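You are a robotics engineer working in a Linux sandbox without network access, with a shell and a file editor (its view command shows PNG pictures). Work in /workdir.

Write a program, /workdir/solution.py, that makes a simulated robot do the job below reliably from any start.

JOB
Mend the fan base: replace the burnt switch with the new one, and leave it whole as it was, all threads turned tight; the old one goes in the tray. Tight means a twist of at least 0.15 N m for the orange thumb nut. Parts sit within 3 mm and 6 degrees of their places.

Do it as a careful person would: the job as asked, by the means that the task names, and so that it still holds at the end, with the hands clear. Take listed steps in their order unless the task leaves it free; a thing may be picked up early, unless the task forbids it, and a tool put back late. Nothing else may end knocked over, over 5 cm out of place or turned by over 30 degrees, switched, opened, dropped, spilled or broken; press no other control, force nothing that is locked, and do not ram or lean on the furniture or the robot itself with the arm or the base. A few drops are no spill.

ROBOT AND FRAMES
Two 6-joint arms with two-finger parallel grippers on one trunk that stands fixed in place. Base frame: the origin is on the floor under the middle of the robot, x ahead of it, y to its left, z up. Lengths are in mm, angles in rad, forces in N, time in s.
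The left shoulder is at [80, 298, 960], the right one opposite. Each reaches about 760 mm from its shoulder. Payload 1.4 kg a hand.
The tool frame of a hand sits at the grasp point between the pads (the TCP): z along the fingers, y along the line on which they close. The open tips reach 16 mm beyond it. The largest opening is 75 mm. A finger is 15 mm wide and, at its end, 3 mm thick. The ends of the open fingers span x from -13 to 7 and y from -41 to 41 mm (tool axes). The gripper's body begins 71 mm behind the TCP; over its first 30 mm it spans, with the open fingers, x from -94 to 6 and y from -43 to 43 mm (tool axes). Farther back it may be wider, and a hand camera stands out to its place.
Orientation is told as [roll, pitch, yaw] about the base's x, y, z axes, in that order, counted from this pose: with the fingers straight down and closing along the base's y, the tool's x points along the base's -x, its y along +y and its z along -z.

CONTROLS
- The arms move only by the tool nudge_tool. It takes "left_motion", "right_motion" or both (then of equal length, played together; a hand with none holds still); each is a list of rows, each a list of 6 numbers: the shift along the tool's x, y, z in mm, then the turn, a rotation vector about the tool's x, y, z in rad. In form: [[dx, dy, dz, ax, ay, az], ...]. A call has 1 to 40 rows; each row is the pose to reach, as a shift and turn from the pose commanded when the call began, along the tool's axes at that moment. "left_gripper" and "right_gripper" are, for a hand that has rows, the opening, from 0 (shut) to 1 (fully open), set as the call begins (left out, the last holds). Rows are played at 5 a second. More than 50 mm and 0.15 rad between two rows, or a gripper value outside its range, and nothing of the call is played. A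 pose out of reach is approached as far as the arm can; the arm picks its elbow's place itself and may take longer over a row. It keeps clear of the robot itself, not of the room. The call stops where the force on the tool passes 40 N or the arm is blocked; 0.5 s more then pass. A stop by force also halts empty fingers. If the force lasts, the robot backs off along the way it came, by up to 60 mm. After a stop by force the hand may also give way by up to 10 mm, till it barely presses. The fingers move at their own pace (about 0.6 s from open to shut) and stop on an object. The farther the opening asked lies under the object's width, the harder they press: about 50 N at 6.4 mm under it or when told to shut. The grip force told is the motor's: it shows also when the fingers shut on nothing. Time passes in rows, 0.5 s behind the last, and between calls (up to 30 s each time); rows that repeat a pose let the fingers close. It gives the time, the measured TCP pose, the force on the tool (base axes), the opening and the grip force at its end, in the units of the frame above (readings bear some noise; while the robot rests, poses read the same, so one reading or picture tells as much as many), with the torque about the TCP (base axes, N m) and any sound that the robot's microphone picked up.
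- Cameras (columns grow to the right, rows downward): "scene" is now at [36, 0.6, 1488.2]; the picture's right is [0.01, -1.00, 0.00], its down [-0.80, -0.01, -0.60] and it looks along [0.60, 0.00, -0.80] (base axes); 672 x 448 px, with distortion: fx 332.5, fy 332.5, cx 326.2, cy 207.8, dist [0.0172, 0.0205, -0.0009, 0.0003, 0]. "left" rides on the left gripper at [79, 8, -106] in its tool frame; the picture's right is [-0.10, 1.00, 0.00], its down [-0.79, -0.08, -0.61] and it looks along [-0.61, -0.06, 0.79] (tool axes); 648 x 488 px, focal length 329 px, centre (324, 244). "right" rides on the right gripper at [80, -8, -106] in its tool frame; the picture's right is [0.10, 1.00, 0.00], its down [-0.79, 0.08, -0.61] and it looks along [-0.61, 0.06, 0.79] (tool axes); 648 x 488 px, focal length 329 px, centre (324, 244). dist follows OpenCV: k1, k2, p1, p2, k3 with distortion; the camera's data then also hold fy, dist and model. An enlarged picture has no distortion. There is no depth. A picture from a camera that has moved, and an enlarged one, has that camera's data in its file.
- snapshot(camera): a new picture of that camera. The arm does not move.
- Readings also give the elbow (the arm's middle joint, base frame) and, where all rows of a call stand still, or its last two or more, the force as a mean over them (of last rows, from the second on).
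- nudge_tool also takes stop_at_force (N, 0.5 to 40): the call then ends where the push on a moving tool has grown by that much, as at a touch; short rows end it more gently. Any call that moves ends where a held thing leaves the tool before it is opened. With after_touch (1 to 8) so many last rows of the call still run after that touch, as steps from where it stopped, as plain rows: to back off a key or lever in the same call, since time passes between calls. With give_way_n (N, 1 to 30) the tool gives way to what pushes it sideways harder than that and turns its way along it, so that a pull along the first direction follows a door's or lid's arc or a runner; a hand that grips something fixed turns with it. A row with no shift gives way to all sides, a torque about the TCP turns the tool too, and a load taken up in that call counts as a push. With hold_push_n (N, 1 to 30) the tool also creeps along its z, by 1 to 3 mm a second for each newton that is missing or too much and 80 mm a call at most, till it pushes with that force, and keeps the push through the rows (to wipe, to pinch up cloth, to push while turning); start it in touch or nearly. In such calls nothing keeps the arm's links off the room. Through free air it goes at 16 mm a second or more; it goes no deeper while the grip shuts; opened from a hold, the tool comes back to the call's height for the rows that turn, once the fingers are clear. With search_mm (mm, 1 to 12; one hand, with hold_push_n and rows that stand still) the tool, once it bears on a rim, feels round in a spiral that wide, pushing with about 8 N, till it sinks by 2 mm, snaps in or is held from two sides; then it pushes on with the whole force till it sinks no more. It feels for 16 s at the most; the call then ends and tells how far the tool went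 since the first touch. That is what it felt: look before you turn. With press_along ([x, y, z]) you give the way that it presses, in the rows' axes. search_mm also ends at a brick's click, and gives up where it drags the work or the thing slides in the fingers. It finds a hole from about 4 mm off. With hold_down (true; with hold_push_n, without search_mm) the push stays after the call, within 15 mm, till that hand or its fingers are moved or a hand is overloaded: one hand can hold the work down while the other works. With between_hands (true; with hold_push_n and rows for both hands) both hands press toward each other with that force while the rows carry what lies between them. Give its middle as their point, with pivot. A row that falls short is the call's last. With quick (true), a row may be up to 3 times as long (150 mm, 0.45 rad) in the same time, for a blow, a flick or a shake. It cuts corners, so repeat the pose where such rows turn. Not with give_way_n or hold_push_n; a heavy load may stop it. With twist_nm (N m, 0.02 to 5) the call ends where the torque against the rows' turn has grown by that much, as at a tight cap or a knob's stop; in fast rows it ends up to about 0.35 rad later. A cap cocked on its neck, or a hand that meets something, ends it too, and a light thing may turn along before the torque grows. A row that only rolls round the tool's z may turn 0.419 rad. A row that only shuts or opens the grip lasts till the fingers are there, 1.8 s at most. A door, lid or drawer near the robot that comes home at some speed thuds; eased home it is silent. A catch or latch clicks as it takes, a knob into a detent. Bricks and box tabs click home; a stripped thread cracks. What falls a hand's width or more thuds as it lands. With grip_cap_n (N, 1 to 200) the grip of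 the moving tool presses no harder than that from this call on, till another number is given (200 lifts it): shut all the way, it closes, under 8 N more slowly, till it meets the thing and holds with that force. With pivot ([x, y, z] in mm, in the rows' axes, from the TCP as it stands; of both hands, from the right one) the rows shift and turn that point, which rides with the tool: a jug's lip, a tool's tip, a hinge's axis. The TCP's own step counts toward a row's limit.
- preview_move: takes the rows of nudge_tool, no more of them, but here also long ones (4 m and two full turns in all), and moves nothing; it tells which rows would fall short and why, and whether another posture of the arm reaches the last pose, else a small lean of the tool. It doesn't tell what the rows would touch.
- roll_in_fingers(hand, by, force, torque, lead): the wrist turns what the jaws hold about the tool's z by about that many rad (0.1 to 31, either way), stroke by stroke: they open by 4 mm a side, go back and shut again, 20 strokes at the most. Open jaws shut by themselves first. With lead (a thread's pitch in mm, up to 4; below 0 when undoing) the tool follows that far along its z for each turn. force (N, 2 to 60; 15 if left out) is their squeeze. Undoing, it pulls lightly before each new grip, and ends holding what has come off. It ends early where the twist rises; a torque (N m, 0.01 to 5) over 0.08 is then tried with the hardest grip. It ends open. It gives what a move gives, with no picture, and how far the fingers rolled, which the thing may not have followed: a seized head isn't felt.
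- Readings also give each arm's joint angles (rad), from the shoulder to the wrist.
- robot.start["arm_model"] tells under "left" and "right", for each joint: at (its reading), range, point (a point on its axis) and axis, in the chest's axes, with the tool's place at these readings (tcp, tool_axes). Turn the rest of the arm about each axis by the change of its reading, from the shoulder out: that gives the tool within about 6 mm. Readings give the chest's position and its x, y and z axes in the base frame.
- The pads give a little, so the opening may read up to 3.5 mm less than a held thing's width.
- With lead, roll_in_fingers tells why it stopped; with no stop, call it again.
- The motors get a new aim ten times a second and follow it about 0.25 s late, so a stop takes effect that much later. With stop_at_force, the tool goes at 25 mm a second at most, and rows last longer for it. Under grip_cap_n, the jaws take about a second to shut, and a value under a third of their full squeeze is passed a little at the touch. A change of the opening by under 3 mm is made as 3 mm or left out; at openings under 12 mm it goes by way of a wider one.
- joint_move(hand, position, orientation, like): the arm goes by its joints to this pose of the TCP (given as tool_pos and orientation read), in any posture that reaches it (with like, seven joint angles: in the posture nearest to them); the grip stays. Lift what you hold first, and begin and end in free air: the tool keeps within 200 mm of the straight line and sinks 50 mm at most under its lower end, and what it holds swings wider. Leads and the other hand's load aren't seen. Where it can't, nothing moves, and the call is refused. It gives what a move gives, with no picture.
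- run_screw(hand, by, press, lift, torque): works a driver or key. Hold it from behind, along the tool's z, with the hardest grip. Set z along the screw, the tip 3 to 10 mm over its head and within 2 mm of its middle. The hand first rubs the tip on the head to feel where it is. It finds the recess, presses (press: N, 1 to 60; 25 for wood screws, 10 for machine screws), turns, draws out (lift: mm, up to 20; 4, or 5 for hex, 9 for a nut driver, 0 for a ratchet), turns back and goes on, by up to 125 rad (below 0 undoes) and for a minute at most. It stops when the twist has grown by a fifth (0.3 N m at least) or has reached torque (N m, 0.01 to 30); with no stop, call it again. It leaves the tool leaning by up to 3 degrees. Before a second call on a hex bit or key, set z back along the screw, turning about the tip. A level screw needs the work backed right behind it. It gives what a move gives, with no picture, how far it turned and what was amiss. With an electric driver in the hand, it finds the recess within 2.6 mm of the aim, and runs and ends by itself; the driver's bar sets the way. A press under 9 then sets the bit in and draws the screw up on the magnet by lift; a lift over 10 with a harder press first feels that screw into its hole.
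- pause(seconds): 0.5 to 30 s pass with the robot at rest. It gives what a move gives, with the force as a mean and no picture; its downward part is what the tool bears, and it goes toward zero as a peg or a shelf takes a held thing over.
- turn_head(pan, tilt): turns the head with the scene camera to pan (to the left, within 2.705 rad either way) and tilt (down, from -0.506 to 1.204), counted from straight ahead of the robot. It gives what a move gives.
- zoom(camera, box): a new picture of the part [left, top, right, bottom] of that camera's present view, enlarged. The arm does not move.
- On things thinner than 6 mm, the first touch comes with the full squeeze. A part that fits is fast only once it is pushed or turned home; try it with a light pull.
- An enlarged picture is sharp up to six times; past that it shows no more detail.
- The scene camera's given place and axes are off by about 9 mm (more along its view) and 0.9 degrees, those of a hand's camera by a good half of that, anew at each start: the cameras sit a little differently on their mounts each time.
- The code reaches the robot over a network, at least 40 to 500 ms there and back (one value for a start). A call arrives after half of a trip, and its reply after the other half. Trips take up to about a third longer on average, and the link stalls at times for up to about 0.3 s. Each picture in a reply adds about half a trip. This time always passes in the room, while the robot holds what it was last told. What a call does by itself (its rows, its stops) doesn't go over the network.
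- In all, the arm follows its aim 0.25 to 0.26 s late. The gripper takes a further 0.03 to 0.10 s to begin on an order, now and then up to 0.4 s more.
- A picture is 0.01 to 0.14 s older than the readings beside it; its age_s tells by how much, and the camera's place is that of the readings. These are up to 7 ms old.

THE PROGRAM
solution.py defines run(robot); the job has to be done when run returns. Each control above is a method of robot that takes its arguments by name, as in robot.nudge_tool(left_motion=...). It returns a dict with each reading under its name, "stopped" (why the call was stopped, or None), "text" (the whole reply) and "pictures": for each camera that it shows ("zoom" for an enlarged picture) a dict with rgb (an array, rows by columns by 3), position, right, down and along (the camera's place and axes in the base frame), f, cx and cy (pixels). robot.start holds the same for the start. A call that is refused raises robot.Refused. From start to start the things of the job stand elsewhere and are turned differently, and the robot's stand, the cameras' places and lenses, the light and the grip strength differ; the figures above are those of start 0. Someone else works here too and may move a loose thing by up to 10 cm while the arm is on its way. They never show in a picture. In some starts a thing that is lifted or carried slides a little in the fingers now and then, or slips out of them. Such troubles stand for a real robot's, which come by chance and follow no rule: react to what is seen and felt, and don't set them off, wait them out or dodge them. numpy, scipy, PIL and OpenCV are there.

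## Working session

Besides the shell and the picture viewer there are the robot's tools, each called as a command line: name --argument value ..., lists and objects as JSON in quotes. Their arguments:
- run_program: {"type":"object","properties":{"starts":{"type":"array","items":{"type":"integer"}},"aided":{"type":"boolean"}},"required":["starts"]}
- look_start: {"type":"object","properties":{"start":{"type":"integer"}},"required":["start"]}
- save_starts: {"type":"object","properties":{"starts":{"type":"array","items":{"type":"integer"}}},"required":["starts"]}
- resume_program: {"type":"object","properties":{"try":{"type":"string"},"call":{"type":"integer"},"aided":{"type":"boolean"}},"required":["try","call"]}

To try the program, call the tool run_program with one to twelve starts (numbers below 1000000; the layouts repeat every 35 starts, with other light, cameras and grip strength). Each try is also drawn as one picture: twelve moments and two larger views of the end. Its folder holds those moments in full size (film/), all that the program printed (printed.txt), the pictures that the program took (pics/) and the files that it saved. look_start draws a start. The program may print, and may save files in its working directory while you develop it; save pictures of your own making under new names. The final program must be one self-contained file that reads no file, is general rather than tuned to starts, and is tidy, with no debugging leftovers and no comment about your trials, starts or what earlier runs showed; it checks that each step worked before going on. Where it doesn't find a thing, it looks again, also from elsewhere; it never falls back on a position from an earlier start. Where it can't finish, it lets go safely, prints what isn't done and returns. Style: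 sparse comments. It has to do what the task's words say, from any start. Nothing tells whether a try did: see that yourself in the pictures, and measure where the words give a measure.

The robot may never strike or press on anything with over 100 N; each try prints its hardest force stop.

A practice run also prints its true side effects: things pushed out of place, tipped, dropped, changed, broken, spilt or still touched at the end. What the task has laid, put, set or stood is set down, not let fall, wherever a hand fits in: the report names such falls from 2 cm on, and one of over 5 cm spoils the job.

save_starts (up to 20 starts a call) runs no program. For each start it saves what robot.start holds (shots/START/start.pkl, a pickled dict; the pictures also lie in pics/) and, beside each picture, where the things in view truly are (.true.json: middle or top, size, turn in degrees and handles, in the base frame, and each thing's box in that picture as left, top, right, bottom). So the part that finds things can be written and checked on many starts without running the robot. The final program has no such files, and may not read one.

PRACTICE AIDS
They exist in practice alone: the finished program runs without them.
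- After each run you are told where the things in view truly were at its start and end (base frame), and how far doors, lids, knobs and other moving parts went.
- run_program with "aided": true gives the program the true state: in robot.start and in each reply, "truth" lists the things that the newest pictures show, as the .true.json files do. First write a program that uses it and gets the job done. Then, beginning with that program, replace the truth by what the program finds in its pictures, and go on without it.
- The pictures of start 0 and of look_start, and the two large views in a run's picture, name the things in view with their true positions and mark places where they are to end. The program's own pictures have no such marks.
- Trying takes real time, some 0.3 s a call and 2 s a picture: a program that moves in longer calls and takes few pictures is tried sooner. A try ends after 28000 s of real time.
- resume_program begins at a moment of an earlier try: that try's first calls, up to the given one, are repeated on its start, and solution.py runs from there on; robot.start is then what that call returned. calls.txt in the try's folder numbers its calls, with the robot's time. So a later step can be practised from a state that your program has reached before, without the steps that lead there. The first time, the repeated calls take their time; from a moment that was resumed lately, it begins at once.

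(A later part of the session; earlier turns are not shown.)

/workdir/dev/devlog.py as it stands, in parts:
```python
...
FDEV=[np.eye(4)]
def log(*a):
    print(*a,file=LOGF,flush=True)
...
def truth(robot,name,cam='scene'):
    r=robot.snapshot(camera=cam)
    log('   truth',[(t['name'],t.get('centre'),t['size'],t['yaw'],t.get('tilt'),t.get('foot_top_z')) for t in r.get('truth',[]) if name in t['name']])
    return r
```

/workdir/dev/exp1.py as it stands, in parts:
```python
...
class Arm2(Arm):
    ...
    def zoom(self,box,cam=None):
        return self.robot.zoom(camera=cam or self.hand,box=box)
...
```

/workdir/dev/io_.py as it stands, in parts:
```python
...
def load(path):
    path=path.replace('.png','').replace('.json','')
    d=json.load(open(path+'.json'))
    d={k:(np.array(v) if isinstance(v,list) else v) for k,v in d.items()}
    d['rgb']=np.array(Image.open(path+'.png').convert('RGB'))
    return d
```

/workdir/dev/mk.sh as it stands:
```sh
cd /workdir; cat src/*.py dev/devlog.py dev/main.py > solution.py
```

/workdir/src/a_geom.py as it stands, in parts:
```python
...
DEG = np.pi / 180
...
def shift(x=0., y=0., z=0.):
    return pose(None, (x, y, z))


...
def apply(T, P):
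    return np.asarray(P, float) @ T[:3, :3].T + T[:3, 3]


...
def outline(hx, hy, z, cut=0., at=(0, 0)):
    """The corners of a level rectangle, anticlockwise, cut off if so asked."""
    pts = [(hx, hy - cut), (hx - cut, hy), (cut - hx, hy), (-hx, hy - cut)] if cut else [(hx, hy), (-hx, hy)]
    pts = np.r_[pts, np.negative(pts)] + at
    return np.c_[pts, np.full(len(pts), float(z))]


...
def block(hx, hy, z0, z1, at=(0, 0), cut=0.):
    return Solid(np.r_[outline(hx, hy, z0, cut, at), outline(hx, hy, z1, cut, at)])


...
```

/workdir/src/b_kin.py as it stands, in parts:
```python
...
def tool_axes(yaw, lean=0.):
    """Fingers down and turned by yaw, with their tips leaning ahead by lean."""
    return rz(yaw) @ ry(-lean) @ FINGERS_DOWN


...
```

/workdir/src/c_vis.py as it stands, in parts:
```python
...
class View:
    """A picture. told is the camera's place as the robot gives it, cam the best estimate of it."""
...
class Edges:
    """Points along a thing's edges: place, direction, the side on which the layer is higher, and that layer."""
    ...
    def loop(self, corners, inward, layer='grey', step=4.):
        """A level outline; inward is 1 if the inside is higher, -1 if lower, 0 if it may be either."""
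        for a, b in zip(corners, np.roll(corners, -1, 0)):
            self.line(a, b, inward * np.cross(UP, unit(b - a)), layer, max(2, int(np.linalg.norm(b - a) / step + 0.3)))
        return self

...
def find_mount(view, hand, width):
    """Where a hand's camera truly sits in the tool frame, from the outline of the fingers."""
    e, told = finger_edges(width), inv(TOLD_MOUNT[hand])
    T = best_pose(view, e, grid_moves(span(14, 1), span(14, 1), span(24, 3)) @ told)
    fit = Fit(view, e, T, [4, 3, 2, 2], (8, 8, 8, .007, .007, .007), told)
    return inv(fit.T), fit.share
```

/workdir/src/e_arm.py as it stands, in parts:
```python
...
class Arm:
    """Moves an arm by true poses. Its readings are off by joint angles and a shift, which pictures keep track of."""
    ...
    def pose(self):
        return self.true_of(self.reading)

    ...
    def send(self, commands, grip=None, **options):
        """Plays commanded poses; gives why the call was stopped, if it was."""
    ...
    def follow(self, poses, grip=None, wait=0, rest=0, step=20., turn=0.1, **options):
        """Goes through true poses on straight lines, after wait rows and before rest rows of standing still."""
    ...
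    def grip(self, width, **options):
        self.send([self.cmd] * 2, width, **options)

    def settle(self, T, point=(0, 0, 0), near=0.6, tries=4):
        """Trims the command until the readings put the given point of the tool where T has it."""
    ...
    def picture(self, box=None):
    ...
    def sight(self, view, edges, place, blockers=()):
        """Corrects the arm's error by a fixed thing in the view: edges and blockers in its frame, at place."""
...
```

View /workdir/start0/pics/000_scene.png

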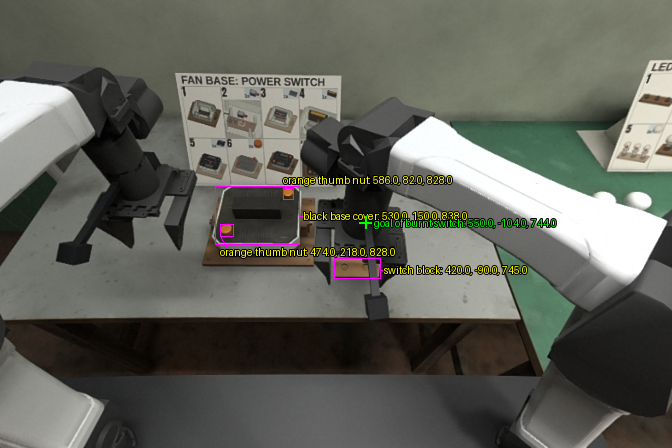

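```bash
cd /workdir && sed -n 1,90p runs/008_start4/log.txt | grep -v truth | cut -c1-170; head -20 runs/008_start4/calls.txt | cut -c1-200
```

```text
[  85.64    3.74 -109.28] 0.9807692307692307
  2.0 l n6 gNone at [-52.3  49.2 191.8] lag [-2.3 -0.8  1.8] [-0.4  0.1  0.2] F [-0.2 -0.   0.8] M [-0.03  0.06  0.04] w 75.0 0.0  
  sight l 0.97 363 change [-2.9 -0.8  3.8] [-1.8   0.46  1.31] at [-53.9  47.3 195.6]
  6.8 l n19 g0 at [-57.3 -30.5 112.1] lag [-2.2 -0.5  2.1] [-0.4  0.3 -0.3] F [0.3 0.4 1. ] M [ 0.    0.04 -0.01] w 0.0 40.2  
  sight l 0.98 302 change [0.7 2.  0.2] [-0.04 -0.01  0.21] at [-55.2 -29.1 112.1]
  7.8 l n1 gNone at [-55.9 -28.9 109.9] lag [-1.8 -0.3  1.4] [-0.5  0.5 -0.3] F [0.1 0.  0.8] M [ 0.01  0.02 -0.06] w 0.0 39.7  
  8.6 l n1 gNone at [-54.7 -30.5 109.5] lag [-1.4 -1.   1. ] [-0.4  0.3 -0.1] F [-0.9  0.9 -0.1] M [-0.01  0.03 -0.03] w 0.0 39.3  
  9.4 l n1 gNone at [-54.5 -30.2 109.4] lag [-0.9 -1.1  0.5] [-0.3  0.3 -0.1] F [-2.5  0.9  0.6] M [-0.02 -0.01 -0.04] w 0.0 40.0  
  10.2 l n1 gNone at [-53.9 -29.3 109.6] lag [ 0.1 -0.3  0.2] [-0.3  0.2  0.2] F [-0.7  0.2 -0.3] M [-0.01  0.01  0.04] w 0.0 39.5  
  sight l 0.98 295 change [-0.4 -0.7 -0.4] [ 0.04  0.03 -0.17] at [-53.5 -30.8 109.2]
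  11.6 l n3 gNone at [-56.1 -30.  103.6] lag [-1.1  0.   1.6] [0.2 0.1 0. ] F [-0.1 -0.1  1. ] M [ 0.    0.   -0.04] w 0.0 39.6  
  12.8 l n3 gNone at [-55.6 -29.7 101.2] lag [-0.6  0.3  1.2] [0.2 0.1 0.1] F [0.1 0.1 1. ] M [0.   0.02 0.01] w 0.0 39.9  
  14.0 l n3 gNone at [-55.6 -30.2  99. ] lag [-0.6 -0.2  1. ] [0.2 0.1 0. ] F [-0.3  0.1  1.6] M [0.   0.   0.03] w 0.0 40.3  
  15.2 l n3 gNone at [-56.1 -30.4  98.7] lag [-1.  -0.4  2.7] [0.1 0.1 0. ] F [0.9 1.  9.9] M [ 0.04  0.04 -0.02] w 0.0 39.9  
  16.4 l n3 gNone at [-56.3 -30.3  98.2] lag [-1.2 -0.3  4.2] [0.1 0.2 0. ] F [-0.6  2.5 12.4] M [ 0.01  0.05 -0.01] w 0.0 39.0  
  17.6 l n3 gNone at [-56.4 -30.3  97.9] lag [-1.3 -0.3  5.9] [-0.   0.2  0. ] F [ 0.2  3.4 18.2] M [ 0.04  0.   -0.01] w 0.0 40.2  
  18.8 l n3 gNone at [-56.6 -30.2  97.4] lag [-1.6 -0.2  7.4] [-0.2  0.2  0. ] F [ 0.1  4.5 23.9] M [ 0.09  0.   -0.02] w 0.0 39.6  
  sight l 0.96 265 change [1.1 1.  1.9] [-0.1  -0.21  0.22] at [-54.5 -30.1  99.1]
  20.2 l n3 g38 at [-52.8 -32.8 148.7] lag [ 2.2 -2.9 -1.4] [-0.8 -0.6  0.2] F [ 0.4  0.1 -1.9] M [-0.03  0.    0.01] w 38.0 0.1  
  22.6 l n9 gNone at [-60.1  64.9 123.8] lag [-2.6 -1.6 -0.5] [-0.4  0.7  0.5] F [ 1.4 -1.1 -0.3] M [-0.05  0.01  0.03] w 38.0 0.0  
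  sight l 0.81 100 change [-1.3 -2.1 -1.7] [-0.11  0.34 -0.3 ] at [-60.9  62.  121.8]
  27.0 l n18 gNone at [-56.4  70.6 124.4] lag [1.1 1.1 0.3] [ 0.4 -0.7  0.6] F [-2.1  0.  -0.7] M [ 0.   -0.01  0.01] w 38.0 0.0  
  sight l 0.99 283 change [0.1 1.8 0.9] [ 0.34 -0.05  0.01] at [-56.1  71.9 125.2]
  28.4 l n3 gNone at [-59.   70.9 100.1] lag [-1.5  1.4  0.9] [0.5 0.2 0.3] F [0.  0.  1.5] M [ 0.02 -0.01  0.04] w 38.0 0.1  
  sight l 0.98 268 change [0.  1.  0.2] [0.08 0.08 0.15] at [-57.9  71.1 100.2]
  29.4 l n1 gNone at [-58.2  71.5 100.1] lag [-1.   2.3  1.3] [0.7 0.4 0.5] F [-1.   1.9  5.2] M [0.   0.11 0.  ] w 37.8 0.0  
  30.2 l n1 gNone at [-58.5  71.   99.8] lag [-1.9  3.4  1.8] [0.9 0.5 0.7] F [-0.3  1.4 11.9] M [-0.06  0.17  0.01] w 37.8 0.0  
  31.0 l n1 gNone at [-58.5  70.2  99.6] lag [-2.7  3.8  1.9] [1.2 0.7 0.8] F [-3.   4.7 12.2] M [-0.08  0.14  0.  ] w 37.8 0.1  
  31.8 l n1 gNone at [-58.5  70.5  99.5] lag [-3.6  4.7  2.2] [1.3 0.7 1. ] F [-1.3  3.5 15.9] M [-0.08  0.22  0.01] w 37.8 0.1  
stroke 0
  33.4 l n2 g0 at [-58.3  68.8  99.7] lag [-3.4  3.   2.3] [0.9 0.6 0.5] F [-3.1  2.3 13.9] M [ 0.01 -0.11 -0.01] w 24.6 26.9 {'grip_cap_n': 30} 
  36.6 l n13 gNone at [-58.3  68.7 100.7] lag [-0.7  2.2  1.5] [ 0.7  0.3 -1.1] F [-3.   1.2  7.1] M [ 0.03 -0.22 -0.06] w 24.6 26.5  
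  37.6 l n2 gNone at [-58.1  68.6 102.2] lag [-0.5  2.1 -3.9] [ 0.5  0.1 -0.3] F [  2.5  -0.3 -16.5] M [ 0.23 -0.02 -0.04] w 24.6 26.4  
up 1.5941408979997505
  38.6 l n1 gNone at [-58.5  68.8 100.9] lag [-0.9  2.3  1.7] [ 0.6  0.1 -0.2] F [1.5 1.  5. ] M [-0.02  0.22  0.01] w 24.6 26.6  
  43.4 l n16 g38 at [-51.1  68.2 100.6] lag [ 6.4 -1.4  1.4] [-0.3 -1.8  0.9] F [-0.3 -0.8  1.5] M [ 0.01 -0.01  0.02] w 37.6 0.0  
stroke 1
  45.0 l n2 g0 at [-53.4  66.9 100.4] lag [ 4.1 -2.7  1.1] [-0.8 -0.9  0.2] F [ 0.  -1.2  1. ] M [ 0.13 -0.06  0.09] w 24.4 25.8 {'grip_cap_n': 30} 
  48.2 l n13 gNone at [-54.7  71.9 100.8] lag [2.9 5.4 1.5] [ 1.8 -0.7 -1. ] F [0.4 3.1 3.6] M [ 0.1   0.18 -0.06] w 24.4 27.7  
  49.2 l n2 gNone at [-54.3  71.7 102.4] lag [ 3.3  5.2 -3.9] [ 1.5 -0.9  0. ] F [  3.8   4.7 -18.6] M [ 0.04 -0.07 -0.04] w 24.4 28.0  
up 1.5992917849883952
  50.2 l n1 gNone at [-54.5  71.9 101.1] lag [3.1 5.4 1.8] [ 1.6 -0.8  0.1] F [1.7 3.5 0.8] M [-0.01  0.1  -0.01] w 24.4 27.8  
  54.6 l n16 g38 at [-54.1  69.8 100.5] lag [3.4 0.2 1.1] [-0.1 -1.   0.9] F [-0.8  0.2  0.9] M [-0.03 -0.01  0.04] w 38.4 0.0  
stroke 2
  56.2 l n2 g0 at [-55.8  68.7 100.3] lag [ 1.7 -0.9  0.8] [-0.2 -0.4  0.4] F [-1.5  0.4  1. ] M [-0.13  0.21 -0.02] w 24.6 26.3 {'grip_cap_n': 30} 
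  59.4 l n13 gNone at [-56.5  70.1 100.9] lag [1.1 3.6 1.3] [ 1.  -0.4 -1.3] F [0.1 1.9 2.5] M [ 0.11  0.31 -0.06] w 24.6 25.9  
  60.4 l n2 gNone at [-56.5  69.8 102.1] lag [ 1.1  3.3 -4.5] [ 1.  -0.6 -0.1] F [  0.4   3.  -18.2] M [ 0.1  -0.11 -0.04] w 24.6 26.3  
up 1.1886276946701173
  61.5 l n1 gNone at [-56.8  69.8 101.2] lag [0.8 3.3 1.6] [ 1.1 -0.5  0. ] F [-0.3  3.4  3.5] M [-0.28 -0.03  0.02] w 24.6 25.9  
  66.3 l n16 g38 at [-54.2  69.7 100.7] lag [3.3 0.1 1. ] [ 0.1 -0.9  1. ] F [-1.1  0.1 -0.5] M [ 0.03 -0.02  0.05] w 38.4 0.2  
stroke 3
  68.1 l n2 g0 at [-56.   68.7 100.2] lag [ 1.5 -0.8  0.4] [-0.4 -0.3  0.6] F [-0.2 -0.1  1.5] M [-0.05  0.11  0.08] w 24.6 26.5 {'grip_cap_n': 30} 
  71.3 l n13 gNone at [-56.8  69.9 100.9] lag [0.8 3.4 1. ] [ 1.3 -0.4 -1.1] F [0.5 1.5 2.9] M [ 0.06  0.31 -0.06] w 24.6 26.7  
  72.3 l n2 gNone at [-56.5  69.9 102.3] lag [ 1.1  3.4 -4.6] [ 1.1 -0.6 -0.1] F [  3.4   2.2 -17.9] M [ 0.22 -0.06 -0.07] w 24.6 26.4  
up 1.3980139096127004
  73.3 l n1 gNone at [-57.1  69.9 101.1] lag [0.5 3.4 1.2] [ 1.2 -0.5  0. ] F [0.8 1.9 2.2] M [-0.06  0.26  0.  ] w 24.6 26.4  
  77.3 l n16 g38 at [-54.6  69.6 100.4] lag [2.9 0.  0.5] [-0.2 -0.9  1.1] F [-1.4  0.5  0.1] M [0.01 0.01 0.  ] w 37.6 0.1  
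stroke 4
  78.9 l n2 g0 at [-55.9  68.5 100.5] lag [ 1.6 -1.1  0.5] [-0.4 -0.5  0.3] F [-1.2 -0.1  1. ] M [ 0.   -0.09  0.06] w 24.6 27.2 {'grip_cap_n': 30} 
  82.1 l n13 gNone at [-56.6  70.2 100.9] lag [1.  3.7 0.7] [ 1.1 -0.1 -1. ] F [-0.4  2.1  2.7] M [ 0.14  0.2  -0.07] w 24.6 27.8  
  83.1 l n2 gNone at [-56.5  69.7 102.5] lag [ 1.1  3.2 -4.7] [ 0.9 -0.2  0. ] F [  2.8   4.2 -20.5] M [ 0.08 -0.09  0.  ] w 24.6 27.7  
up 1.5979077781819342
  84.1 l n1 gNone at [-56.6  69.9 101.3] lag [1.  3.4 1.1] [ 1.  -0.2 -0. ] F [-0.9  3.  -1.8] M [-0.24 -0.03 -0.03] w 24.6 27.0  
  88.1 l n16 g38 at [-54.   69.2 100.5] lag [ 3.5 -0.4  0.3] [ 0.1 -0.9  0.9] F [-1.8 -0.6  1.3] M [ 0.02 -0.02  0.03] w 37.6 0.0  
stroke 5
  89.9 l n2 g0 at [-55.7  68.7 101.1] lag [ 1.8 -0.9  0.8] [-0.1 -0.4  0.3] F [-0.9 -0.5  0.1] M [ 0.19 -0.1   0.01] w 24.6 26.8 {'grip_cap_n': 30} 
  93.1 l n13 gNone at [-56.3  70.3 101.2] lag [1.3 3.8 0.8] [ 1.1 -0.3 -0.9] F [-0.7  2.9  2. ] M [ 0.05  0.26 -0.05] w 24.6 26.9  
  94.1 l n2 gNone at [-56.2  70.1 102.2] lag [ 1.4  3.6 -5.2] [ 0.9 -0.3  0.1] F [  1.6   3.2 -22.4] M [ 0.08 -0.11 -0.04] w 24.6 26.6  
up 1.0067068374703467
  95.0 l n1 gNone at [-56.5  70.3 101.3] lag [1.1 3.8 0.9] [ 1.  -0.3  0.2] F [0.6 1.1 0.2] M [0.01 0.15 0.01] w 24.6 27.2  
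  99.0 l n16 g38 at [-75.1  77.  100.1] lag [-17.5   7.7  -0.3] [1.8 4.1 2.7] F [-6.9  2.2 11.6] M [ 0.14 -0.14  0.18] w 37.4 0.1  
stroke 6
  100.8 l n2 g0 at [-70.6  80.5 100. ] lag [-13.   11.2  -0.3] [2.9 2.9 1.5] F [-3.1  3.5  8.6] M [-0.15  0.19  0.15] w 22.7 27.0 {'grip_cap_n': 30} 
  104.0 l n13 gNone at [-70.9  58.2 100.9] lag [-13.4  -8.1  -0.3] [-2.9  3.5 -1.8] F [-5.2 -1.7  5.6] M [-0.04  0.   -0.03] w 21.8 27.1  
  105.1 l n2 gNone at [-70.6  57.8 102.7] lag [-13.1  -8.5  -5.4] [-3.   3.4 -1. ] F [ -3.2  -4.1 -10.5] M [-0.07  0.05 -0.05] w 21.2 24.5  
up 1.8941278571857083
  106.0 l n1 gNone at [-71.1  57.8 101.7] lag [-13.6  -8.5   0.6] [-2.8  3.5 -1. ] F [-4.2 -3.1  6.8] M [ 0.    0.03 -0.01] w 21.2 26.6  
  110.0 l n16 g38 at [-77.3  77.2 100.1] lag [-19.7   8.   -0.6] [2.  4.2 2.7] F [-6.6  2.4 15. ] M [ 0.14 -0.2   0.21] w 37.8 0.0  
stroke 7
  111.8 l n2 g0 at [-72.   82.1  99.9] lag [-14.4  12.8  -0.7] [3.2 3.2 1.7] F [-4.   3.8 10.6] M [-0.01 -0.07  0.14] w 21.0 27.6 {'grip_cap_n': 30} 
  115.2 l n13 gNone at [-73.2  56.5 101. ] lag [-15.7  -9.8  -0.4] [-3.5  4.3 -1.5] F [-6.3 -3.6  9.3] M [ 0.08 -0.11 -0.07] w 17.8 25.3  
  116.9 l n2 gNone at [-76.1  53.6 105.1] lag [0. 0. 0.] [0. 0. 0.] F [-1.  -1.1  2.8] M [ 0.03 -0.07  0.  ] w 0.0 42.8  {'stopped': 'stopped in row 2 (left hand): the he
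up 4.023107034219493
1 2.0 s nudge_tool
2 2.1 s snapshot
3 6.8 s nudge_tool
4 6.9 s snapshot
5 7.8 s nudge_tool
6 8.6 s nudge_tool
7 9.4 s nudge_tool
8 10.2 s nudge_tool
9 10.3 s snapshot
10 11.6 s nudge_tool
11 12.8 s nudge_tool
12 14.0 s nudge_tool
13 15.2 s nudge_tool
14 16.4 s nudge_tool
15 17.6 s nudge_tool
16 18.8 s nudge_tool
17 18.9 s snapshot
18 20.2 s nudge_tool
19 22.6 s nudge_tool
20 22.7 s snapshot
```

View /workdir/runs/008_start4/pics/136_zoom.png

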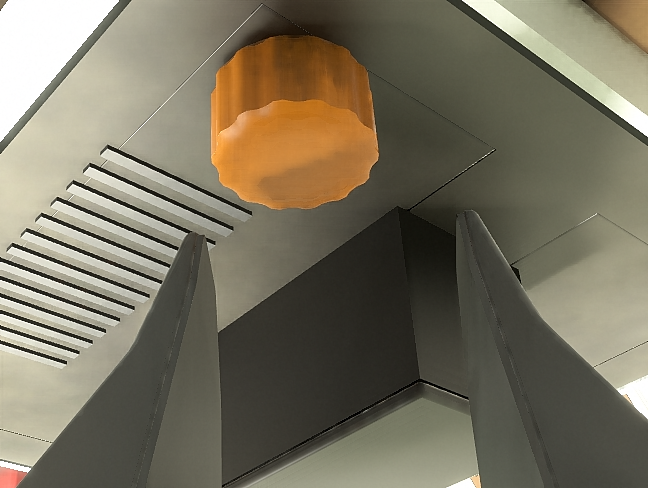

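```bash
cd /workdir && python3 - <<'E'
import re
s=open('dev/devlog.py').read()
s+='''
def save_state(name,obj):
    import copy
    pickle.dump(obj,open(name+'.pkl','wb'))
def arm_state(A):
    return {k:v for k,v in A.__dict__.items() if k not in('robot','reply')}
'''
open('dev/devlog.py','w').write(s)
E
cat > dev/main.py <<'E'
BASE_EDGES=Edges().loop(outline(90,100,81,20),1,'pale').loop(outline(87,97,81,18.24),-1,'pale').loop(outline(105,135,12),1,'warm',8)
BLOCK=[block(86,96,25,79,cut=18),block(18.5,56,80,121)]
def nutpose(F,n,yaw,lean,dz=0,z0=86):
    R=tool_axes(yaw,lean); G=np.array([1,0,9.])
    zz=z0+7*np.cos(lean)+5.5*np.sin(lean)+dz
    return pose(R,apply(F,[n[0],n[1],zz])-R@G)
def run(robot):
    t0=time.time()
    F=pose(None,[380,150,740]); FDEV[0]=F
    A=Arm(robot,'left')
    A.mount,sh=find_mount(View(robot.start['pictures']['left']),'left',75); log(A.mount[:3,3],sh)
    look=lambda B=BLOCK:A.sight(A.picture(),BASE_EDGES,F,B)
    A.follow([pose(tool_axes(0),[330,200,930])],rest=2,step=30); look()
    for n,lean,y0,y1,park in (((-56,68),20*DEG,-60,60,(-150,150)),((56,-68),25*DEG,-110,-20,(-150,100))):
        T=nutpose(F,n,y0*DEG,lean,25); A.follow([shift(z=50)@T,T],grip=40,rest=2); look()
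        T=nutpose(F,n,y0*DEG,lean); A.follow([T],rest=1); look(); A.settle(T)
        turned=0
        for k in range(30):
            log('stroke',k,turned,time.time()-t0)
            A.grip(0,grip_cap_n=20)
            dz=turned/360
            A.follow([nutpose(F,n,y*DEG,lean,dz) for y in np.linspace(y0,y1,16)[1:]],turn=0.149,rest=1)
            turned+=y1-y0
            T=A.pose
            A.send([shift(z=6)@A.cmd]*2); up=A.pose[2,3]-T[2,3]; log('up',up)
            if k%3==0 or up>3.5: truth(robot,'nut')
            if up>3.5: break
            A.send([shift(z=-6)@A.cmd]*1)
            A.follow([nutpose(F,n,y*DEG,lean,turned/360) for y in np.linspace(y1,y0,16)[1:]],grip=40,wait=3,turn=0.149,rest=1)
        A.follow([shift(z=25)@A.pose],rest=1); look(); A.picture([224,140,440,300])
        A.follow([shift(z=40)@A.pose],rest=1)
        T=nutpose(F,park,y1*DEG,lean,-80+1)
        A.follow([shift(z=150)@T,shift(z=15)@T],rest=2); look(); A.picture([224,140,440,300])
        for z in (6,3,0,-3,-6):
            A.follow([shift(z=z)@T],rest=2)
            if A.force[2]>6: break
        A.grip(40); A.follow([shift(z=25)@T],rest=1); A.picture([224,140,440,300]); truth(robot,'nut')
        A.follow([shift(z=150)@T])
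    T=F@pose(tool_axes(0),[-30,0,190]); A.follow([T],grip=75,rest=2); look()
    save_state('arm',arm_state(A)); log('end',time.time()-t0)
E
sh dev/mk.sh
```

```text
(no output)
```

run_program --starts '[4]' --aided true

```text
start 4: the program ran to its end; ended at 601 s after 290 calls; force stops 0; side effects: fb nut1 on the floor; picture: runs/009_start4/film.png
truly, at the start (base frame, mm): black base cover middle [380.0, 150.0, 838.0], turned -90.0 degrees; new switch middle [375.0, -29.0, 748.0], turned 51.0 degrees; orange thumb nut middle [324.0, 218.0, 828.0], turned -90.0 degrees; orange thumb nut middle [436.0, 82.0, 828.0], turned -90.0 degrees; scrap top [470.0, -150.0, 744.0], turned -90.0 degrees; tray middle [470.0, -150.0, 754.0], turned -90.0 degrees; switch block middle [270.0, -90.0, 745.0], turned -90.0 degrees; leaflet middle [617.0, 256.0, 873.0], turned -81.0 degrees
truly, at the end (base frame, mm): black base cover middle [380.0, 150.0, 838.0], turned -90.0 degrees; new switch middle [375.0, -29.0, 748.0], turned 51.0 degrees; orange thumb nut middle [229.0, 299.0, 748.0], turned 14.0 degrees; scrap top [470.0, -150.0, 744.0], turned -90.0 degrees; tray middle [470.0, -150.0, 754.0], turned -90.0 degrees; switch block middle [270.0, -90.0, 745.0], turned -90.0 degrees; leaflet middle [617.0, 256.0, 873.0], turned -81.0 degrees
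```

```bash
cd /workdir; grep -E "stroke|^up|truth|end" runs/009_start4/log.txt | cut -c1-230 | awk '{printf "%s%s", $0, (/^stroke/?" | ":"\n")}'
```

```text
stroke 0 0 6.861653089523315 | up 1.1051094563463266
   truth [('orange thumb nut', [324.0, 218.0, 828.0], [26.0, 26.0, 15.0], 15.0, 0, [820.0, 836.0]), ('orange thumb nut', [436.0, 82.0, 828.0], [26.0, 26.0, 15.0], -90.0, 0, [820.0, 835.0])]
stroke 1 120 20.968989610671997 | up 0.9046194563456993
stroke 2 240 34.575562477111816 | up 1.5057287263616672
stroke 3 360 48.24939203262329 | up 1.3060230725484416
   truth [('orange thumb nut', [324.0, 218.0, 829.0], [26.0, 26.0, 15.0], 14.0, 0, [821.0, 837.0]), ('orange thumb nut', [436.0, 82.0, 828.0], [26.0, 26.0, 15.0], -90.0, 0, [820.0, 835.0])]
stroke 4 480 62.4129900932312 | up 1.5069950338018998
stroke 5 600 76.44885993003845 | up 1.1056494850600984
stroke 6 720 89.74180173873901 | up 1.4038381778593703
   truth [('orange thumb nut', [324.0, 218.0, 830.0], [26.0, 26.0, 15.0], 14.0, 0, [822.0, 838.0]), ('orange thumb nut', [436.0, 82.0, 828.0], [26.0, 26.0, 15.0], -90.0, 0, [820.0, 835.0])]
stroke 7 840 103.13995552062988 | up 1.3155105041740853
stroke 8 960 114.95186233520508 | up 1.1046722164452376
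stroke 9 1080 126.84809041023254 | up 1.2054033408934401
   truth [('orange thumb nut', [324.0, 218.0, 831.0], [26.0, 26.0, 15.0], 14.0, 0, [823.0, 839.0]), ('orange thumb nut', [436.0, 82.0, 828.0], [26.0, 26.0, 15.0], -90.0, 0, [820.0, 835.0])]
stroke 10 1200 138.4284508228302 | up 1.2058415268163571
stroke 11 1320 148.93806171417236 | up 1.104890756285272
stroke 12 1440 161.1309494972229 | up 1.1052683477697656
   truth [('orange thumb nut', [324.0, 218.0, 832.0], [26.0, 26.0, 15.0], 14.0, 0, [824.0, 840.0]), ('orange thumb nut', [436.0, 82.0, 828.0], [26.0, 26.0, 15.0], -90.0, 0, [820.0, 835.0])]
stroke 13 1560 173.67925643920898 | up 1.0058164850171352
stroke 14 1680 185.3233277797699 | up 1.2961392540971701
stroke 15 1800 197.06128478050232 | up 1.3152279465546144
   truth [('orange thumb nut', [324.0, 218.0, 833.0], [26.0, 26.0, 15.0], 14.0, 0, [825.0, 841.0]), ('orange thumb nut', [436.0, 82.0, 828.0], [26.0, 26.0, 15.0], -90.0, 0, [820.0, 835.0])]
stroke 16 1920 209.18518614768982 | up 1.4063993150732585
stroke 17 2040 220.48172783851624 | up 1.1020805531078395
stroke 18 2160 232.2353072166443 | up 4.012016658663242
   truth [('orange thumb nut', [324.0, 216.0, 837.0], [26.0, 26.0, 15.0], 13.0, 0, [829.0, 845.0]), ('orange thumb nut', [436.0, 82.0, 828.0], [26.0, 26.0, 15.0], -90.0, 0, [820.0, 835.0])]
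   truth [('orange thumb nut', [229.0, 299.0, 748.0], [26.0, 26.0, 15.0], 14.0, 0, [740.0, 755.0]), ('orange thumb nut', [436.0, 82.0, 828.0], [26.0, 26.0, 15.0], -90.0, 0, [820.0, 835.0])]
stroke 0 0 265.0007915496826 | up 1.2035244018958338
   truth [('orange thumb nut', [229.0, 299.0, 748.0], [26.0, 26.0, 15.0], 14.0, 0, [740.0, 755.0]), ('orange thumb nut', [436.0, 82.0, 828.0], [26.0, 26.0, 15.0], -7.0, 0, [820.0, 836.0])]
stroke 1 90 282.0984003543854 | up 1.211747905713196
stroke 2 180 295.4878327846527 | up 1.3985061286770133
stroke 3 270 308.7897584438324 | up 1.3897907698079734
   truth [('orange thumb nut', [229.0, 299.0, 748.0], [26.0, 26.0, 15.0], 14.0, 0, [740.0, 755.0]), ('orange thumb nut', [436.0, 82.0, 829.0], [26.0, 26.0, 15.0], -99.0, 0, [821.0, 836.0])]
stroke 4 360 323.44277000427246 | up 1.3000299196548895
stroke 5 450 338.52141642570496 | up 1.410090559110813
stroke 6 540 351.755393743515 | up 1.0029400335329228
   truth [('orange thumb nut', [229.0, 299.0, 748.0], [26.0, 26.0, 15.0], 14.0, 0, [740.0, 755.0]), ('orange thumb nut', [436.0, 82.0, 829.0], [26.0, 26.0, 15.0], 171.0, 0, [822.0, 837.0])]
stroke 7 630 367.320273399353 | up 1.4108056605402908
stroke 8 720 382.0325736999512 | up 1.5091312669723038
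stroke 9 810 394.5930652618408 | up 1.5104558280582978
   truth [('orange thumb nut', [229.0, 299.0, 748.0], [26.0, 26.0, 15.0], 14.0, 0, [740.0, 755.0]), ('orange thumb nut', [436.0, 82.0, 830.0], [26.0, 26.0, 15.0], 82.0, 0, [822.0, 838.0])]
stroke 10 900 406.06641268730164 | up 1.6027229259543674
stroke 11 990 417.2211287021637 | up 1.3924657531694038
stroke 12 1080 428.98217368125916 | up 1.2901120962394543
   truth [('orange thumb nut', [229.0, 299.0, 748.0], [26.0, 26.0, 15.0], 14.0, 0, [740.0, 755.0]), ('orange thumb nut', [436.0, 82.0, 831.0], [26.0, 26.0, 15.0], -8.0, 0, [823.0, 839.0])]
stroke 13 1170 441.8383767604828 | up 1.2084126047253676
stroke 14 1260 453.2730944156647 | up 1.398103750713176
stroke 15 1350 464.9721703529358 | up 1.311763788828216
   truth [('orange thumb nut', [229.0, 299.0, 748.0], [26.0, 26.0, 15.0], 14.0, 0, [740.0, 755.0]), ('orange thumb nut', [436.0, 82.0, 832.0], [26.0, 26.0, 15.0], -98.0, 0, [824.0, 839.0])]
stroke 16 1440 476.95133447647095 | up 1.3115736557331275
stroke 17 1530 487.8141496181488 | up 1.2138380577633825
stroke 18 1620 500.9923243522644 | up 1.2946552708206127
   truth [('orange thumb nut', [229.0, 299.0, 748.0], [26.0, 26.0, 15.0], 14.0, 0, [740.0, 755.0]), ('orange thumb nut', [436.0, 82.0, 832.0], [26.0, 26.0, 15.0], 172.0, 0, [825.0, 840.0])]
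stroke 19 1710 512.9594676494598 | up 1.29298776599137
stroke 20 1800 524.1721255779266 | up 1.4037786415755136
stroke 21 1890 535.3364944458008 | up 1.1086277445300539
   truth [('orange thumb nut', [229.0, 299.0, 748.0], [26.0, 26.0, 15.0], 14.0, 0, [740.0, 755.0]), ('orange thumb nut', [436.0, 82.0, 833.0], [26.0, 26.0, 15.0], 82.0, 0, [825.0, 841.0])]
stroke 22 1980 547.5028674602509 | up 1.197927564553197
stroke 23 2070 559.4342067241669 | up 1.3962529258651557
stroke 24 2160 571.6215183734894 | up 2.208550083804994
   truth [('orange thumb nut', [229.0, 299.0, 748.0], [26.0, 26.0, 15.0], 14.0, 0, [740.0, 755.0]), ('orange thumb nut', [436.0, 82.0, 835.0], [26.0, 26.0, 15.0], -9.0, 0, [827.0, 843.0])]
stroke 25 2250 582.2283616065979 | up 3.804132921326868
   truth [('orange thumb nut', [229.0, 299.0, 748.0], [26.0, 26.0, 15.0], 14.0, 0, [740.0, 755.0]), ('orange thumb nut', [435.0, 83.0, 837.0], [26.0, 26.0, 15.0], -44.0, 1, [829.0, 845.0])]
   truth [('orange thumb nut', [229.0, 299.0, 748.0], [26.0, 26.0, 15.0], 14.0, 0, [740.0, 755.0]), ('orange thumb nut', [167.0, 452.0, 14.0], [26.0, 26.0, 15.0], -148.0, 83, [-1.0, 29.0])]
end 605.7476892471313
```

View /workdir/runs/009_start4/film.png

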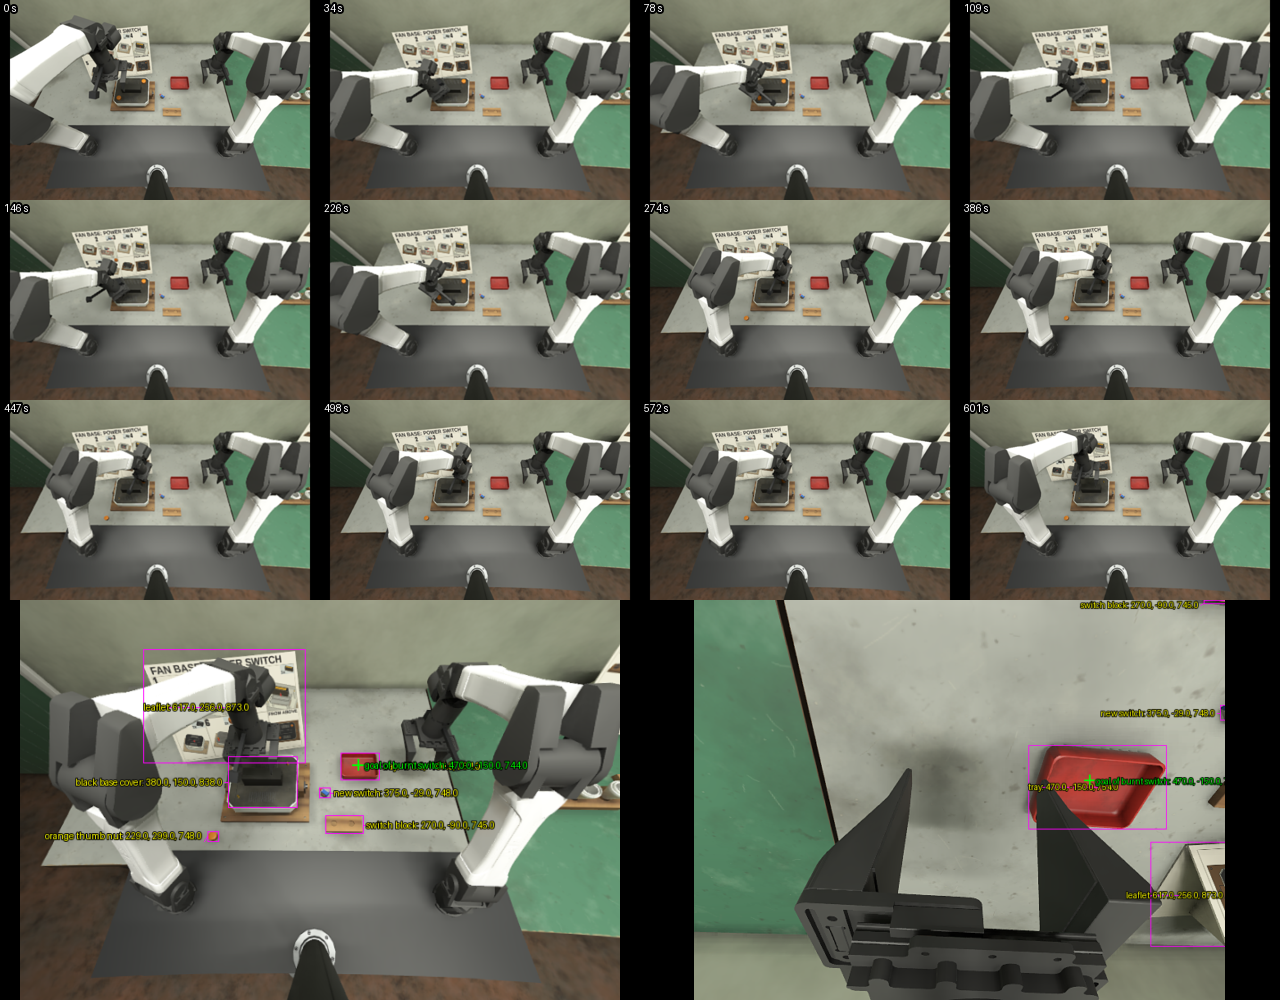

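```bash
cd /workdir && grep -n "stroke 24" runs/009_start4/log.txt; tail -32 runs/009_start4/log.txt | cut -c1-330; ls runs/009_start4/pics | grep png | grep -v scene | tr '\n' ' '; grep -n -A28 "^stroke 18 2160" runs/009_start4/log.txt | cut -c1-200 | grep -v truth
```

```text
346:stroke 24 2160 571.6215183734894
  565.4 l n19 g40 at [ 61.2 -66.5 113. ] lag [ 4.2 -1.3  3.8] [-0.3 -0.6  0.5] F [-0.5 -0.1  0.3] M [ 0.01 -0.04  0.04] w 39.7 0.0  
stroke 24 2160 571.6215183734894
  567.4 l n2 g0 at [ 57.1 -64.8 111.6] lag [0.1 0.4 2.4] [0.1 0.1 0.2] F [-1.1  0.4  0.3] M [ 0.04 -0.05 -0.02] w 24.8 16.2 {'grip_cap_n': 20} 
  571.2 l n16 gNone at [ 53.4 -68.2 112.4] lag [ 0.1 -1.3  3.1] [-0.6  0.3 -1. ] F [-0.1 -0.6  2.2] M [ 0.01  0.05 -0.03] w 24.8 16.7  
  572.2 l n2 gNone at [ 53.5 -68.3 114.6] lag [ 0.2 -1.4 -0.7] [-0.6  0.3 -0.8] F [ 0.2  0.7 -1.2] M [-0.04  0.02  0.01] w 24.8 16.2  
up 2.208550083804994
   truth [('orange thumb nut', [229.0, 299.0, 748.0], [26.0, 26.0, 15.0], 14.0, 0, [740.0, 755.0]), ('orange thumb nut', [436.0, 82.0, 835.0], [26.0, 26.0, 15.0], -9.0, 0, [827.0, 843.0])]
  573.2 l n1 gNone at [ 53.5 -67.3 112.6] lag [ 0.2 -0.4  3.3] [-0.5  0.3 -0.7] F [ 0.2 -1.2 -0.4] M [ 0.01  0.03 -0.01] w 24.8 16.6  
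  577.8 l n19 g40 at [ 61.9 -65.7 113.4] lag [ 4.9 -0.5  3.9] [-0.2 -0.8  0.5] F [-1.9  0.5  0.3] M [0.01 0.01 0.01] w 39.9 0.0  
stroke 25 2250 582.2283616065979
  579.8 l n2 g0 at [ 57.1 -64.9 112.4] lag [0.1 0.3 2.9] [0.1 0.1 0.1] F [-0.3  0.2  0.9] M [0.02 0.01 0.02] w 25.2 16.5 {'grip_cap_n': 20} 
  583.6 l n16 gNone at [ 56.4 -69.8 111.8] lag [ 3.1 -2.9  2.2] [-0.8 -0.4 -1.2] F [-0.9  1.1 -0.4] M [-0.02  0.   -0.01] w 25.2 16.8  
  584.6 l n2 gNone at [ 56.4 -69.  115.6] lag [ 3.1 -2.1  0. ] [-0.6  0.  -0.5] F [-0.1  0.5 -0.2] M [-0.04  0.01 -0.05] w 25.0 16.0  
up 3.804132921326868
   truth [('orange thumb nut', [229.0, 299.0, 748.0], [26.0, 26.0, 15.0], 14.0, 0, [740.0, 755.0]), ('orange thumb nut', [435.0, 83.0, 837.0], [26.0, 26.0, 15.0], -44.0, 1, [829.0, 845.0])]
  585.9 l n3 gNone at [ 60.  -69.8 141.1] lag [ 3.6 -0.9  0.5] [-0.3 -0.4  0.2] F [-1.5  0.7 -1.6] M [-0.02 -0.02 -0.03] w 25.0 16.1  
  sight l 0.88 115 change [-1.3  0.2 -1.9] [ 0.41  0.23 -0.28] at [ 59.1 -69.9 139. ]
  587.7 l n4 gNone at [ 62.9 -71.  178.8] lag [ 3.8 -1.2 -0.1] [-0.3 -0.6  0.1] F [ 0.4 -1.4 -2. ] M [0.   0.01 0.03] w 25.0 15.9  
  590.9 l n23 gNone at [-123.4   82.3  176. ] lag [0. 0. 0.] [0. 0. 0.] F [ 0.5 -0.3 -0.4] M [-0.01 -0.05 -0.02] w 25.0 16.7  {'left hand out of reach, approached as far as the arm can': "row 13 (row 13: the arm would meet the robot's body; short by 10.0 mm and 0.0 rad)"}
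  sight l 0.98 315 change [-0.6 -0.2  0.5] [-0.18 -0.13 -0.03] at [-123.7   81.7  176.3]
  592.1 l n10 gNone at [-124.5   82.2  176.3] lag [0. 0. 0.] [0. 0. 0.] F [1.3 0.6 0.5] M [0.03 0.   0.04] w 25.0 16.1  {'left hand out of reach, approached as far as the arm can': "row 1 (row 1: the arm would meet the robot's body; short by 19.0 mm and 0.0 rad)"}
  592.9 l n10 gNone at [-124.5   82.2  176.3] lag [0. 0. 0.] [0. 0. 0.] F [ 0.9 -1.   0.3] M [ 0.04 -0.04  0.  ] w 25.0 16.3  {'left hand out of reach, approached as far as the arm can': "row 1 (row 1: the arm would meet the robot's body; short by 19.0 mm and 0.0 rad)"}
  593.7 l n10 gNone at [-124.6   82.2  176.3] lag [0. 0. 0.] [0. 0. 0.] F [ 0.8 -1.2  0. ] M [0.01 0.01 0.  ] w 25.0 16.8  {'left hand out of reach, approached as far as the arm can': "row 1 (row 1: the arm would meet the robot's body; short by 19.0 mm and 0.0 rad)"}
  594.5 l n10 gNone at [-124.6   82.2  176.2] lag [0. 0. 0.] [0. 0. 0.] F [ 0.9 -0.7  0.9] M [0.02 0.01 0.03] w 25.0 16.4  {'left hand out of reach, approached as far as the arm can': "row 1 (row 1: the arm would meet the robot's body; short by 20.0 mm and 0.0 rad)"}
  595.3 l n11 gNone at [-124.5   82.4  176.2] lag [0. 0. 0.] [0. 0. 0.] F [ 0.4 -0.7  0.7] M [ 0.01 -0.05  0.08] w 25.0 16.4  {'left hand out of reach, approached as far as the arm can': "row 1 (row 1: the arm would meet the robot's body; short by 17.0 mm and 0.0 rad)"}
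  596.5 l n2 g40 at [-124.8   82.4  176.2] lag [-0.2  0.   0. ] [ 0.  -0.  -0.1] F [ 0.9 -0.5  0.2] M [0.01 0.   0.04] w 39.9 0.1  {'heard': 'thud'}
  597.3 l n8 gNone at [-124.8   82.4  176.1] lag [0. 0. 0.] [0. 0. 0.] F [ 1.  -0.9  0.3] M [-0.01 -0.04  0.01] w 39.9 0.1  {'left hand out of reach, approached as far as the arm can': "row 1 (row 1: the arm would meet the robot's body; short by 19.0 mm and 0.0 rad)", 'heard': 'thud, thud'}
   truth [('orange thumb nut', [229.0, 299.0, 748.0], [26.0, 26.0, 15.0], 14.0, 0, [740.0, 755.0]), ('orange thumb nut', [167.0, 452.0, 14.0], [26.0, 26.0, 15.0], -148.0, 83, [-1.0, 29.0])]
  598.4 l n2 gNone at [-124.9   82.4  176.1] lag [0. 0. 0.] [0. 0. 0.] F [ 1.9 -0.2  1.2] M [ 0.01 -0.04  0.05] w 39.9 0.1  {'left hand out of reach, approached as far as the arm can': "row 1 (row 1: the arm would meet the robot's body; short by 17.0 mm and 0.017 rad)"}
  600.8 l n9 g75 at [-31.4   0.7 188.9] lag [-1.4  0.7 -1.1] [ 0.2 -0.2 -0.8] F [-1.4  0.9 -0.1] M [ 0.02 -0.04  0.  ] w 75.0 0.0  
  sight l 0.89 334 change [2.1 1.1 1.6] [ 0.   -0.23  0.3 ] at [-29.    1.  190.5]
end 605.7476892471313
000_left.png 000_right.png 002_left.png 005_left.png 007_left.png 139_left.png 140_zoom.png 143_left.png 144_zoom.png 153_zoom.png 157_left.png 159_left.png 314_left.png 315_zoom.png 318_left.png 319_zoom.png 327_zoom.png 331_left.png 142:stroke 18 2160 232.2353072166443
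143-  234.3 l n2 g0 at [-56.9  68.9 109.9] lag [ 0.2 -1.   0.6] [ 0.1 -0.   0.3] F [-0.5 -0.2  0.2] M [-0.01 -0.07  0.04] w 24.8 16.4 {'grip_cap_n': 20} 
144-  238.1 l n16 gNone at [-57.5  68.6 109.9] lag [-0.4  2.4  0.7] [ 0.9  0.1 -1. ] F [-1.2  3.1  3.2] M [-0.05 -0.02 -0.02] w 24.8 16.0  
145-  239.1 l n2 gNone at [-57.   67.7 113.9] lag [ 0.1  1.5 -1.3] [ 0.8 -0.1 -0.5] F [-1.   0.5 -1.6] M [ 0.03  0.01 -0.05] w 24.8 16.5  
146-up 4.012016658663242
148-  240.5 l n3 gNone at [-56.7  66.7 138.1] lag [ 0.3 -0.9 -0.9] [-0.2 -0.  -0. ] F [-0.3 -0.2 -1.8] M [ 0.    0.   -0.02] w 24.8 15.8  
149-  sight l 0.67 122 change [ 0.2 -2.2 -0.7] [-0.42 -0.1   0.11] at [-56.3  64.  137.2]
150-  242.0 l n3 gNone at [-55.8  63.  175.9] lag [ 0.6 -0.9 -1.3] [-0.  -0.  -0.1] F [ 0.4 -0.1 -1. ] M [-0.05 -0.02 -0.04] w 24.8 16.8  
151-  245.4 l n16 gNone at [-153.   148.3   56.5] lag [0. 0. 0.] [0. 0. 0.] F [ 0.3 -1.1  0.7] M [ 0.04  0.02 -0.02] w 24.8 16.8  {'left hand out of reach, approached as far as the arm can': "row 14 (
152-  sight l 0.95 102 change [ 0.4 -0.5  0.9] [-0.21 -0.03 -0.04] at [-150.9  146.7   57.3]
153-  246.6 l n4 gNone at [-151.3  147.5   56.8] lag [0. 0. 0.] [0. 0. 0.] F [-0.7 -0.9  0.9] M [0.   0.04 0.03] w 24.8 16.3  {'left hand out of reach, approached as far as the arm can': "row 1 (row 1
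154-  247.4 l n4 gNone at [-151.   147.8   56.6] lag [0. 0. 0.] [0. 0. 0.] F [0.3 0.1 1.2] M [0.06 0.02 0.02] w 24.8 16.6  {'left hand out of reach, approached as far as the arm can': "row 1 (row 1: t
155-  248.2 l n4 gNone at [-151.1  147.8   56.6] lag [0. 0. 0.] [0. 0. 0.] F [-0.4  0.   0.7] M [0.06 0.03 0.  ] w 24.8 16.6  {'left hand out of reach, approached as far as the arm can': "row 1 (row 1
156-  249.0 l n4 gNone at [-151.1  147.8   56.5] lag [0. 0. 0.] [0. 0. 0.] F [0.  0.6 0.4] M [0.07 0.03 0.01] w 24.8 16.6  {'left hand out of reach, approached as far as the arm can': "row 1 (row 1: t
157-  249.8 l n4 gNone at [-151.2  147.8   56.5] lag [0. 0. 0.] [0. 0. 0.] F [-0.6 -0.4  2.1] M [ 0.03 -0.01  0.01] w 24.8 16.4  {'left hand out of reach, approached as far as the arm can': "row 1 (ro
158-  251.0 l n2 g40 at [-151.4  147.4   56. ] lag [-0.2 -0.4 -0.5] [-0.   0.2 -0.3] F [ 0.1 -0.6  0.6] M [0.01 0.02 0.01] w 39.7 0.2  
159-  251.8 l n2 gNone at [-151.4  147.4   56. ] lag [0. 0. 0.] [0. 0. 0.] F [0.3 0.4 0.3] M [0.01 0.   0.01] w 39.7 0.1  {'left hand out of reach, approached as far as the arm can': "row 1 (row 1: th
161-  253.9 l n6 gNone at [-144.9  148.4  173.9] lag [ 6.2  0.2 -0.4] [-0.  -1.5  0.1] F [ 0.6  0.9 -1.1] M [ 0.01 -0.04 -0.01] w 39.7 0.1  
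162-  261.6 l n35 g40 at [ 57.5 -63.2 133. ] lag [0.5 2.1 4.8] [ 0.2 -0.2  0.3] F [-0.1 -0.2  0.7] M [0.05 0.05 0.06] w 39.7 0.0  
163-  sight l 0.68 102 change [-2.2  0.6 -4.1] [0.5  0.37 0.1 ] at [ 56.1 -62.9 128.4]
164-  262.9 l n3 gNone at [ 57.3 -63.4 108.5] lag [0.3 1.9 5.2] [ 0.4 -0.4  0.3] F [0.  0.3 1.2] M [ 0.08 -0.01  0.  ] w 39.7 0.0  
165-  sight l 0.62 63 change [2.9 0.6 1. ] [-0.12 -0.47  0.05] at [ 61.  -63.1 109.3]
166-  263.9 l n1 gNone at [ 57.4 -63.6 104. ] lag [0.6 2.9 4.6] [ 0.2 -0.5  0.4] F [ 0.  -0.1  0.5] M [0.08 0.02 0.02] w 39.7 0.0  
167-  264.8 l n1 gNone at [ 59.1 -66.6 102.9] lag [2.7 1.2 4.1] [-0.  -0.7  0.3] F [-2.2  2.   1. ] M [0.04 0.   0.01] w 39.7 0.1  
168-  265.6 l n1 gNone at [ 58.  -66.  102.5] lag [3.3 0.8 3.5] [-0.2 -0.7  0.3] F [ 1.2 -0.6  0. ] M [ 0.02 -0.05  0.04] w 39.7 0.1  
169-  266.4 l n1 gNone at [ 56.6 -66.4 102.2] lag [ 2.8 -0.2  2.6] [-0.3 -0.6  0.2] F [1.4 0.2 0.4] M [ 0.01 -0.02  0.01] w 39.7 0.1  
170-stroke 0 0 265.0007915496826
```

```bash
cd /workdir && tail -3 runs/009_start4/calls.txt
cat > dev/main.py <<'E'
BASE_EDGES=Edges().loop(outline(90,100,81,20),1,'pale').loop(outline(87,97,81,18.24),-1,'pale').loop(outline(105,135,12),1,'warm',8)
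BLOCK=[block(86,96,25,79,cut=18),block(18.5,56,80,121)]
def run(robot):
    F=pose(None,[380,150,740]); FDEV[0]=F
    A=Arm(robot,'left'); A.__dict__.update(pickle.load(open('/workdir/runs/009_start4/arm.pkl','rb')))
    look=lambda B=BLOCK:A.sight(A.picture(),BASE_EDGES,F,B)
    R=tool_axes(-90*DEG)
    T=F@pose(R,[0,-10,108]); A.follow([shift(z=80)@T],grip=60,rest=2); look()
    A.follow([shift(z=40)@T],rest=1); look(); A.settle(shift(z=40)@T)
    A.follow([T],rest=1); look(); A.settle(T)
    A.grip(0,grip_cap_n=40); A.picture()
    A.follow([shift(z=10)@T],rest=2,step=3); A.picture()
    A.follow([shift(z=70)@T],rest=2); truth(robot,''); A.picture()
    robot.zoom(camera='scene',box=[180,160,340,280])
    P=shift(0,290,-76)@T
    A.follow([shift(0,290,70)@T,shift(z=10)@P],rest=2); A.picture()
    for z in (6,3,0,-3,-6):
        A.follow([shift(z=z)@P],rest=2)
        if A.force[2]>6: break
    A.grip(65); A.follow([shift(z=180)@P],rest=1); truth(robot,'')
    robot.zoom(camera='scene',box=[180,160,340,280])
    for yaw,p in ((0,[30,0,200]),(0,[0,0,150]),(-90,[0,0,170]),(60,[0,0,170]),(-45,[20,-20,140])):
        A.follow([F@pose(tool_axes(yaw*DEG),p)],grip=75,rest=2); look([block(86,96,25,60,cut=18)])
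    truth(robot,'','left')
    save_state('arm',arm_state(A))
E
sh dev/mk.sh
```

```text
288 598.4 s nudge_tool
289 600.8 s nudge_tool
290 600.9 s snapshot
```

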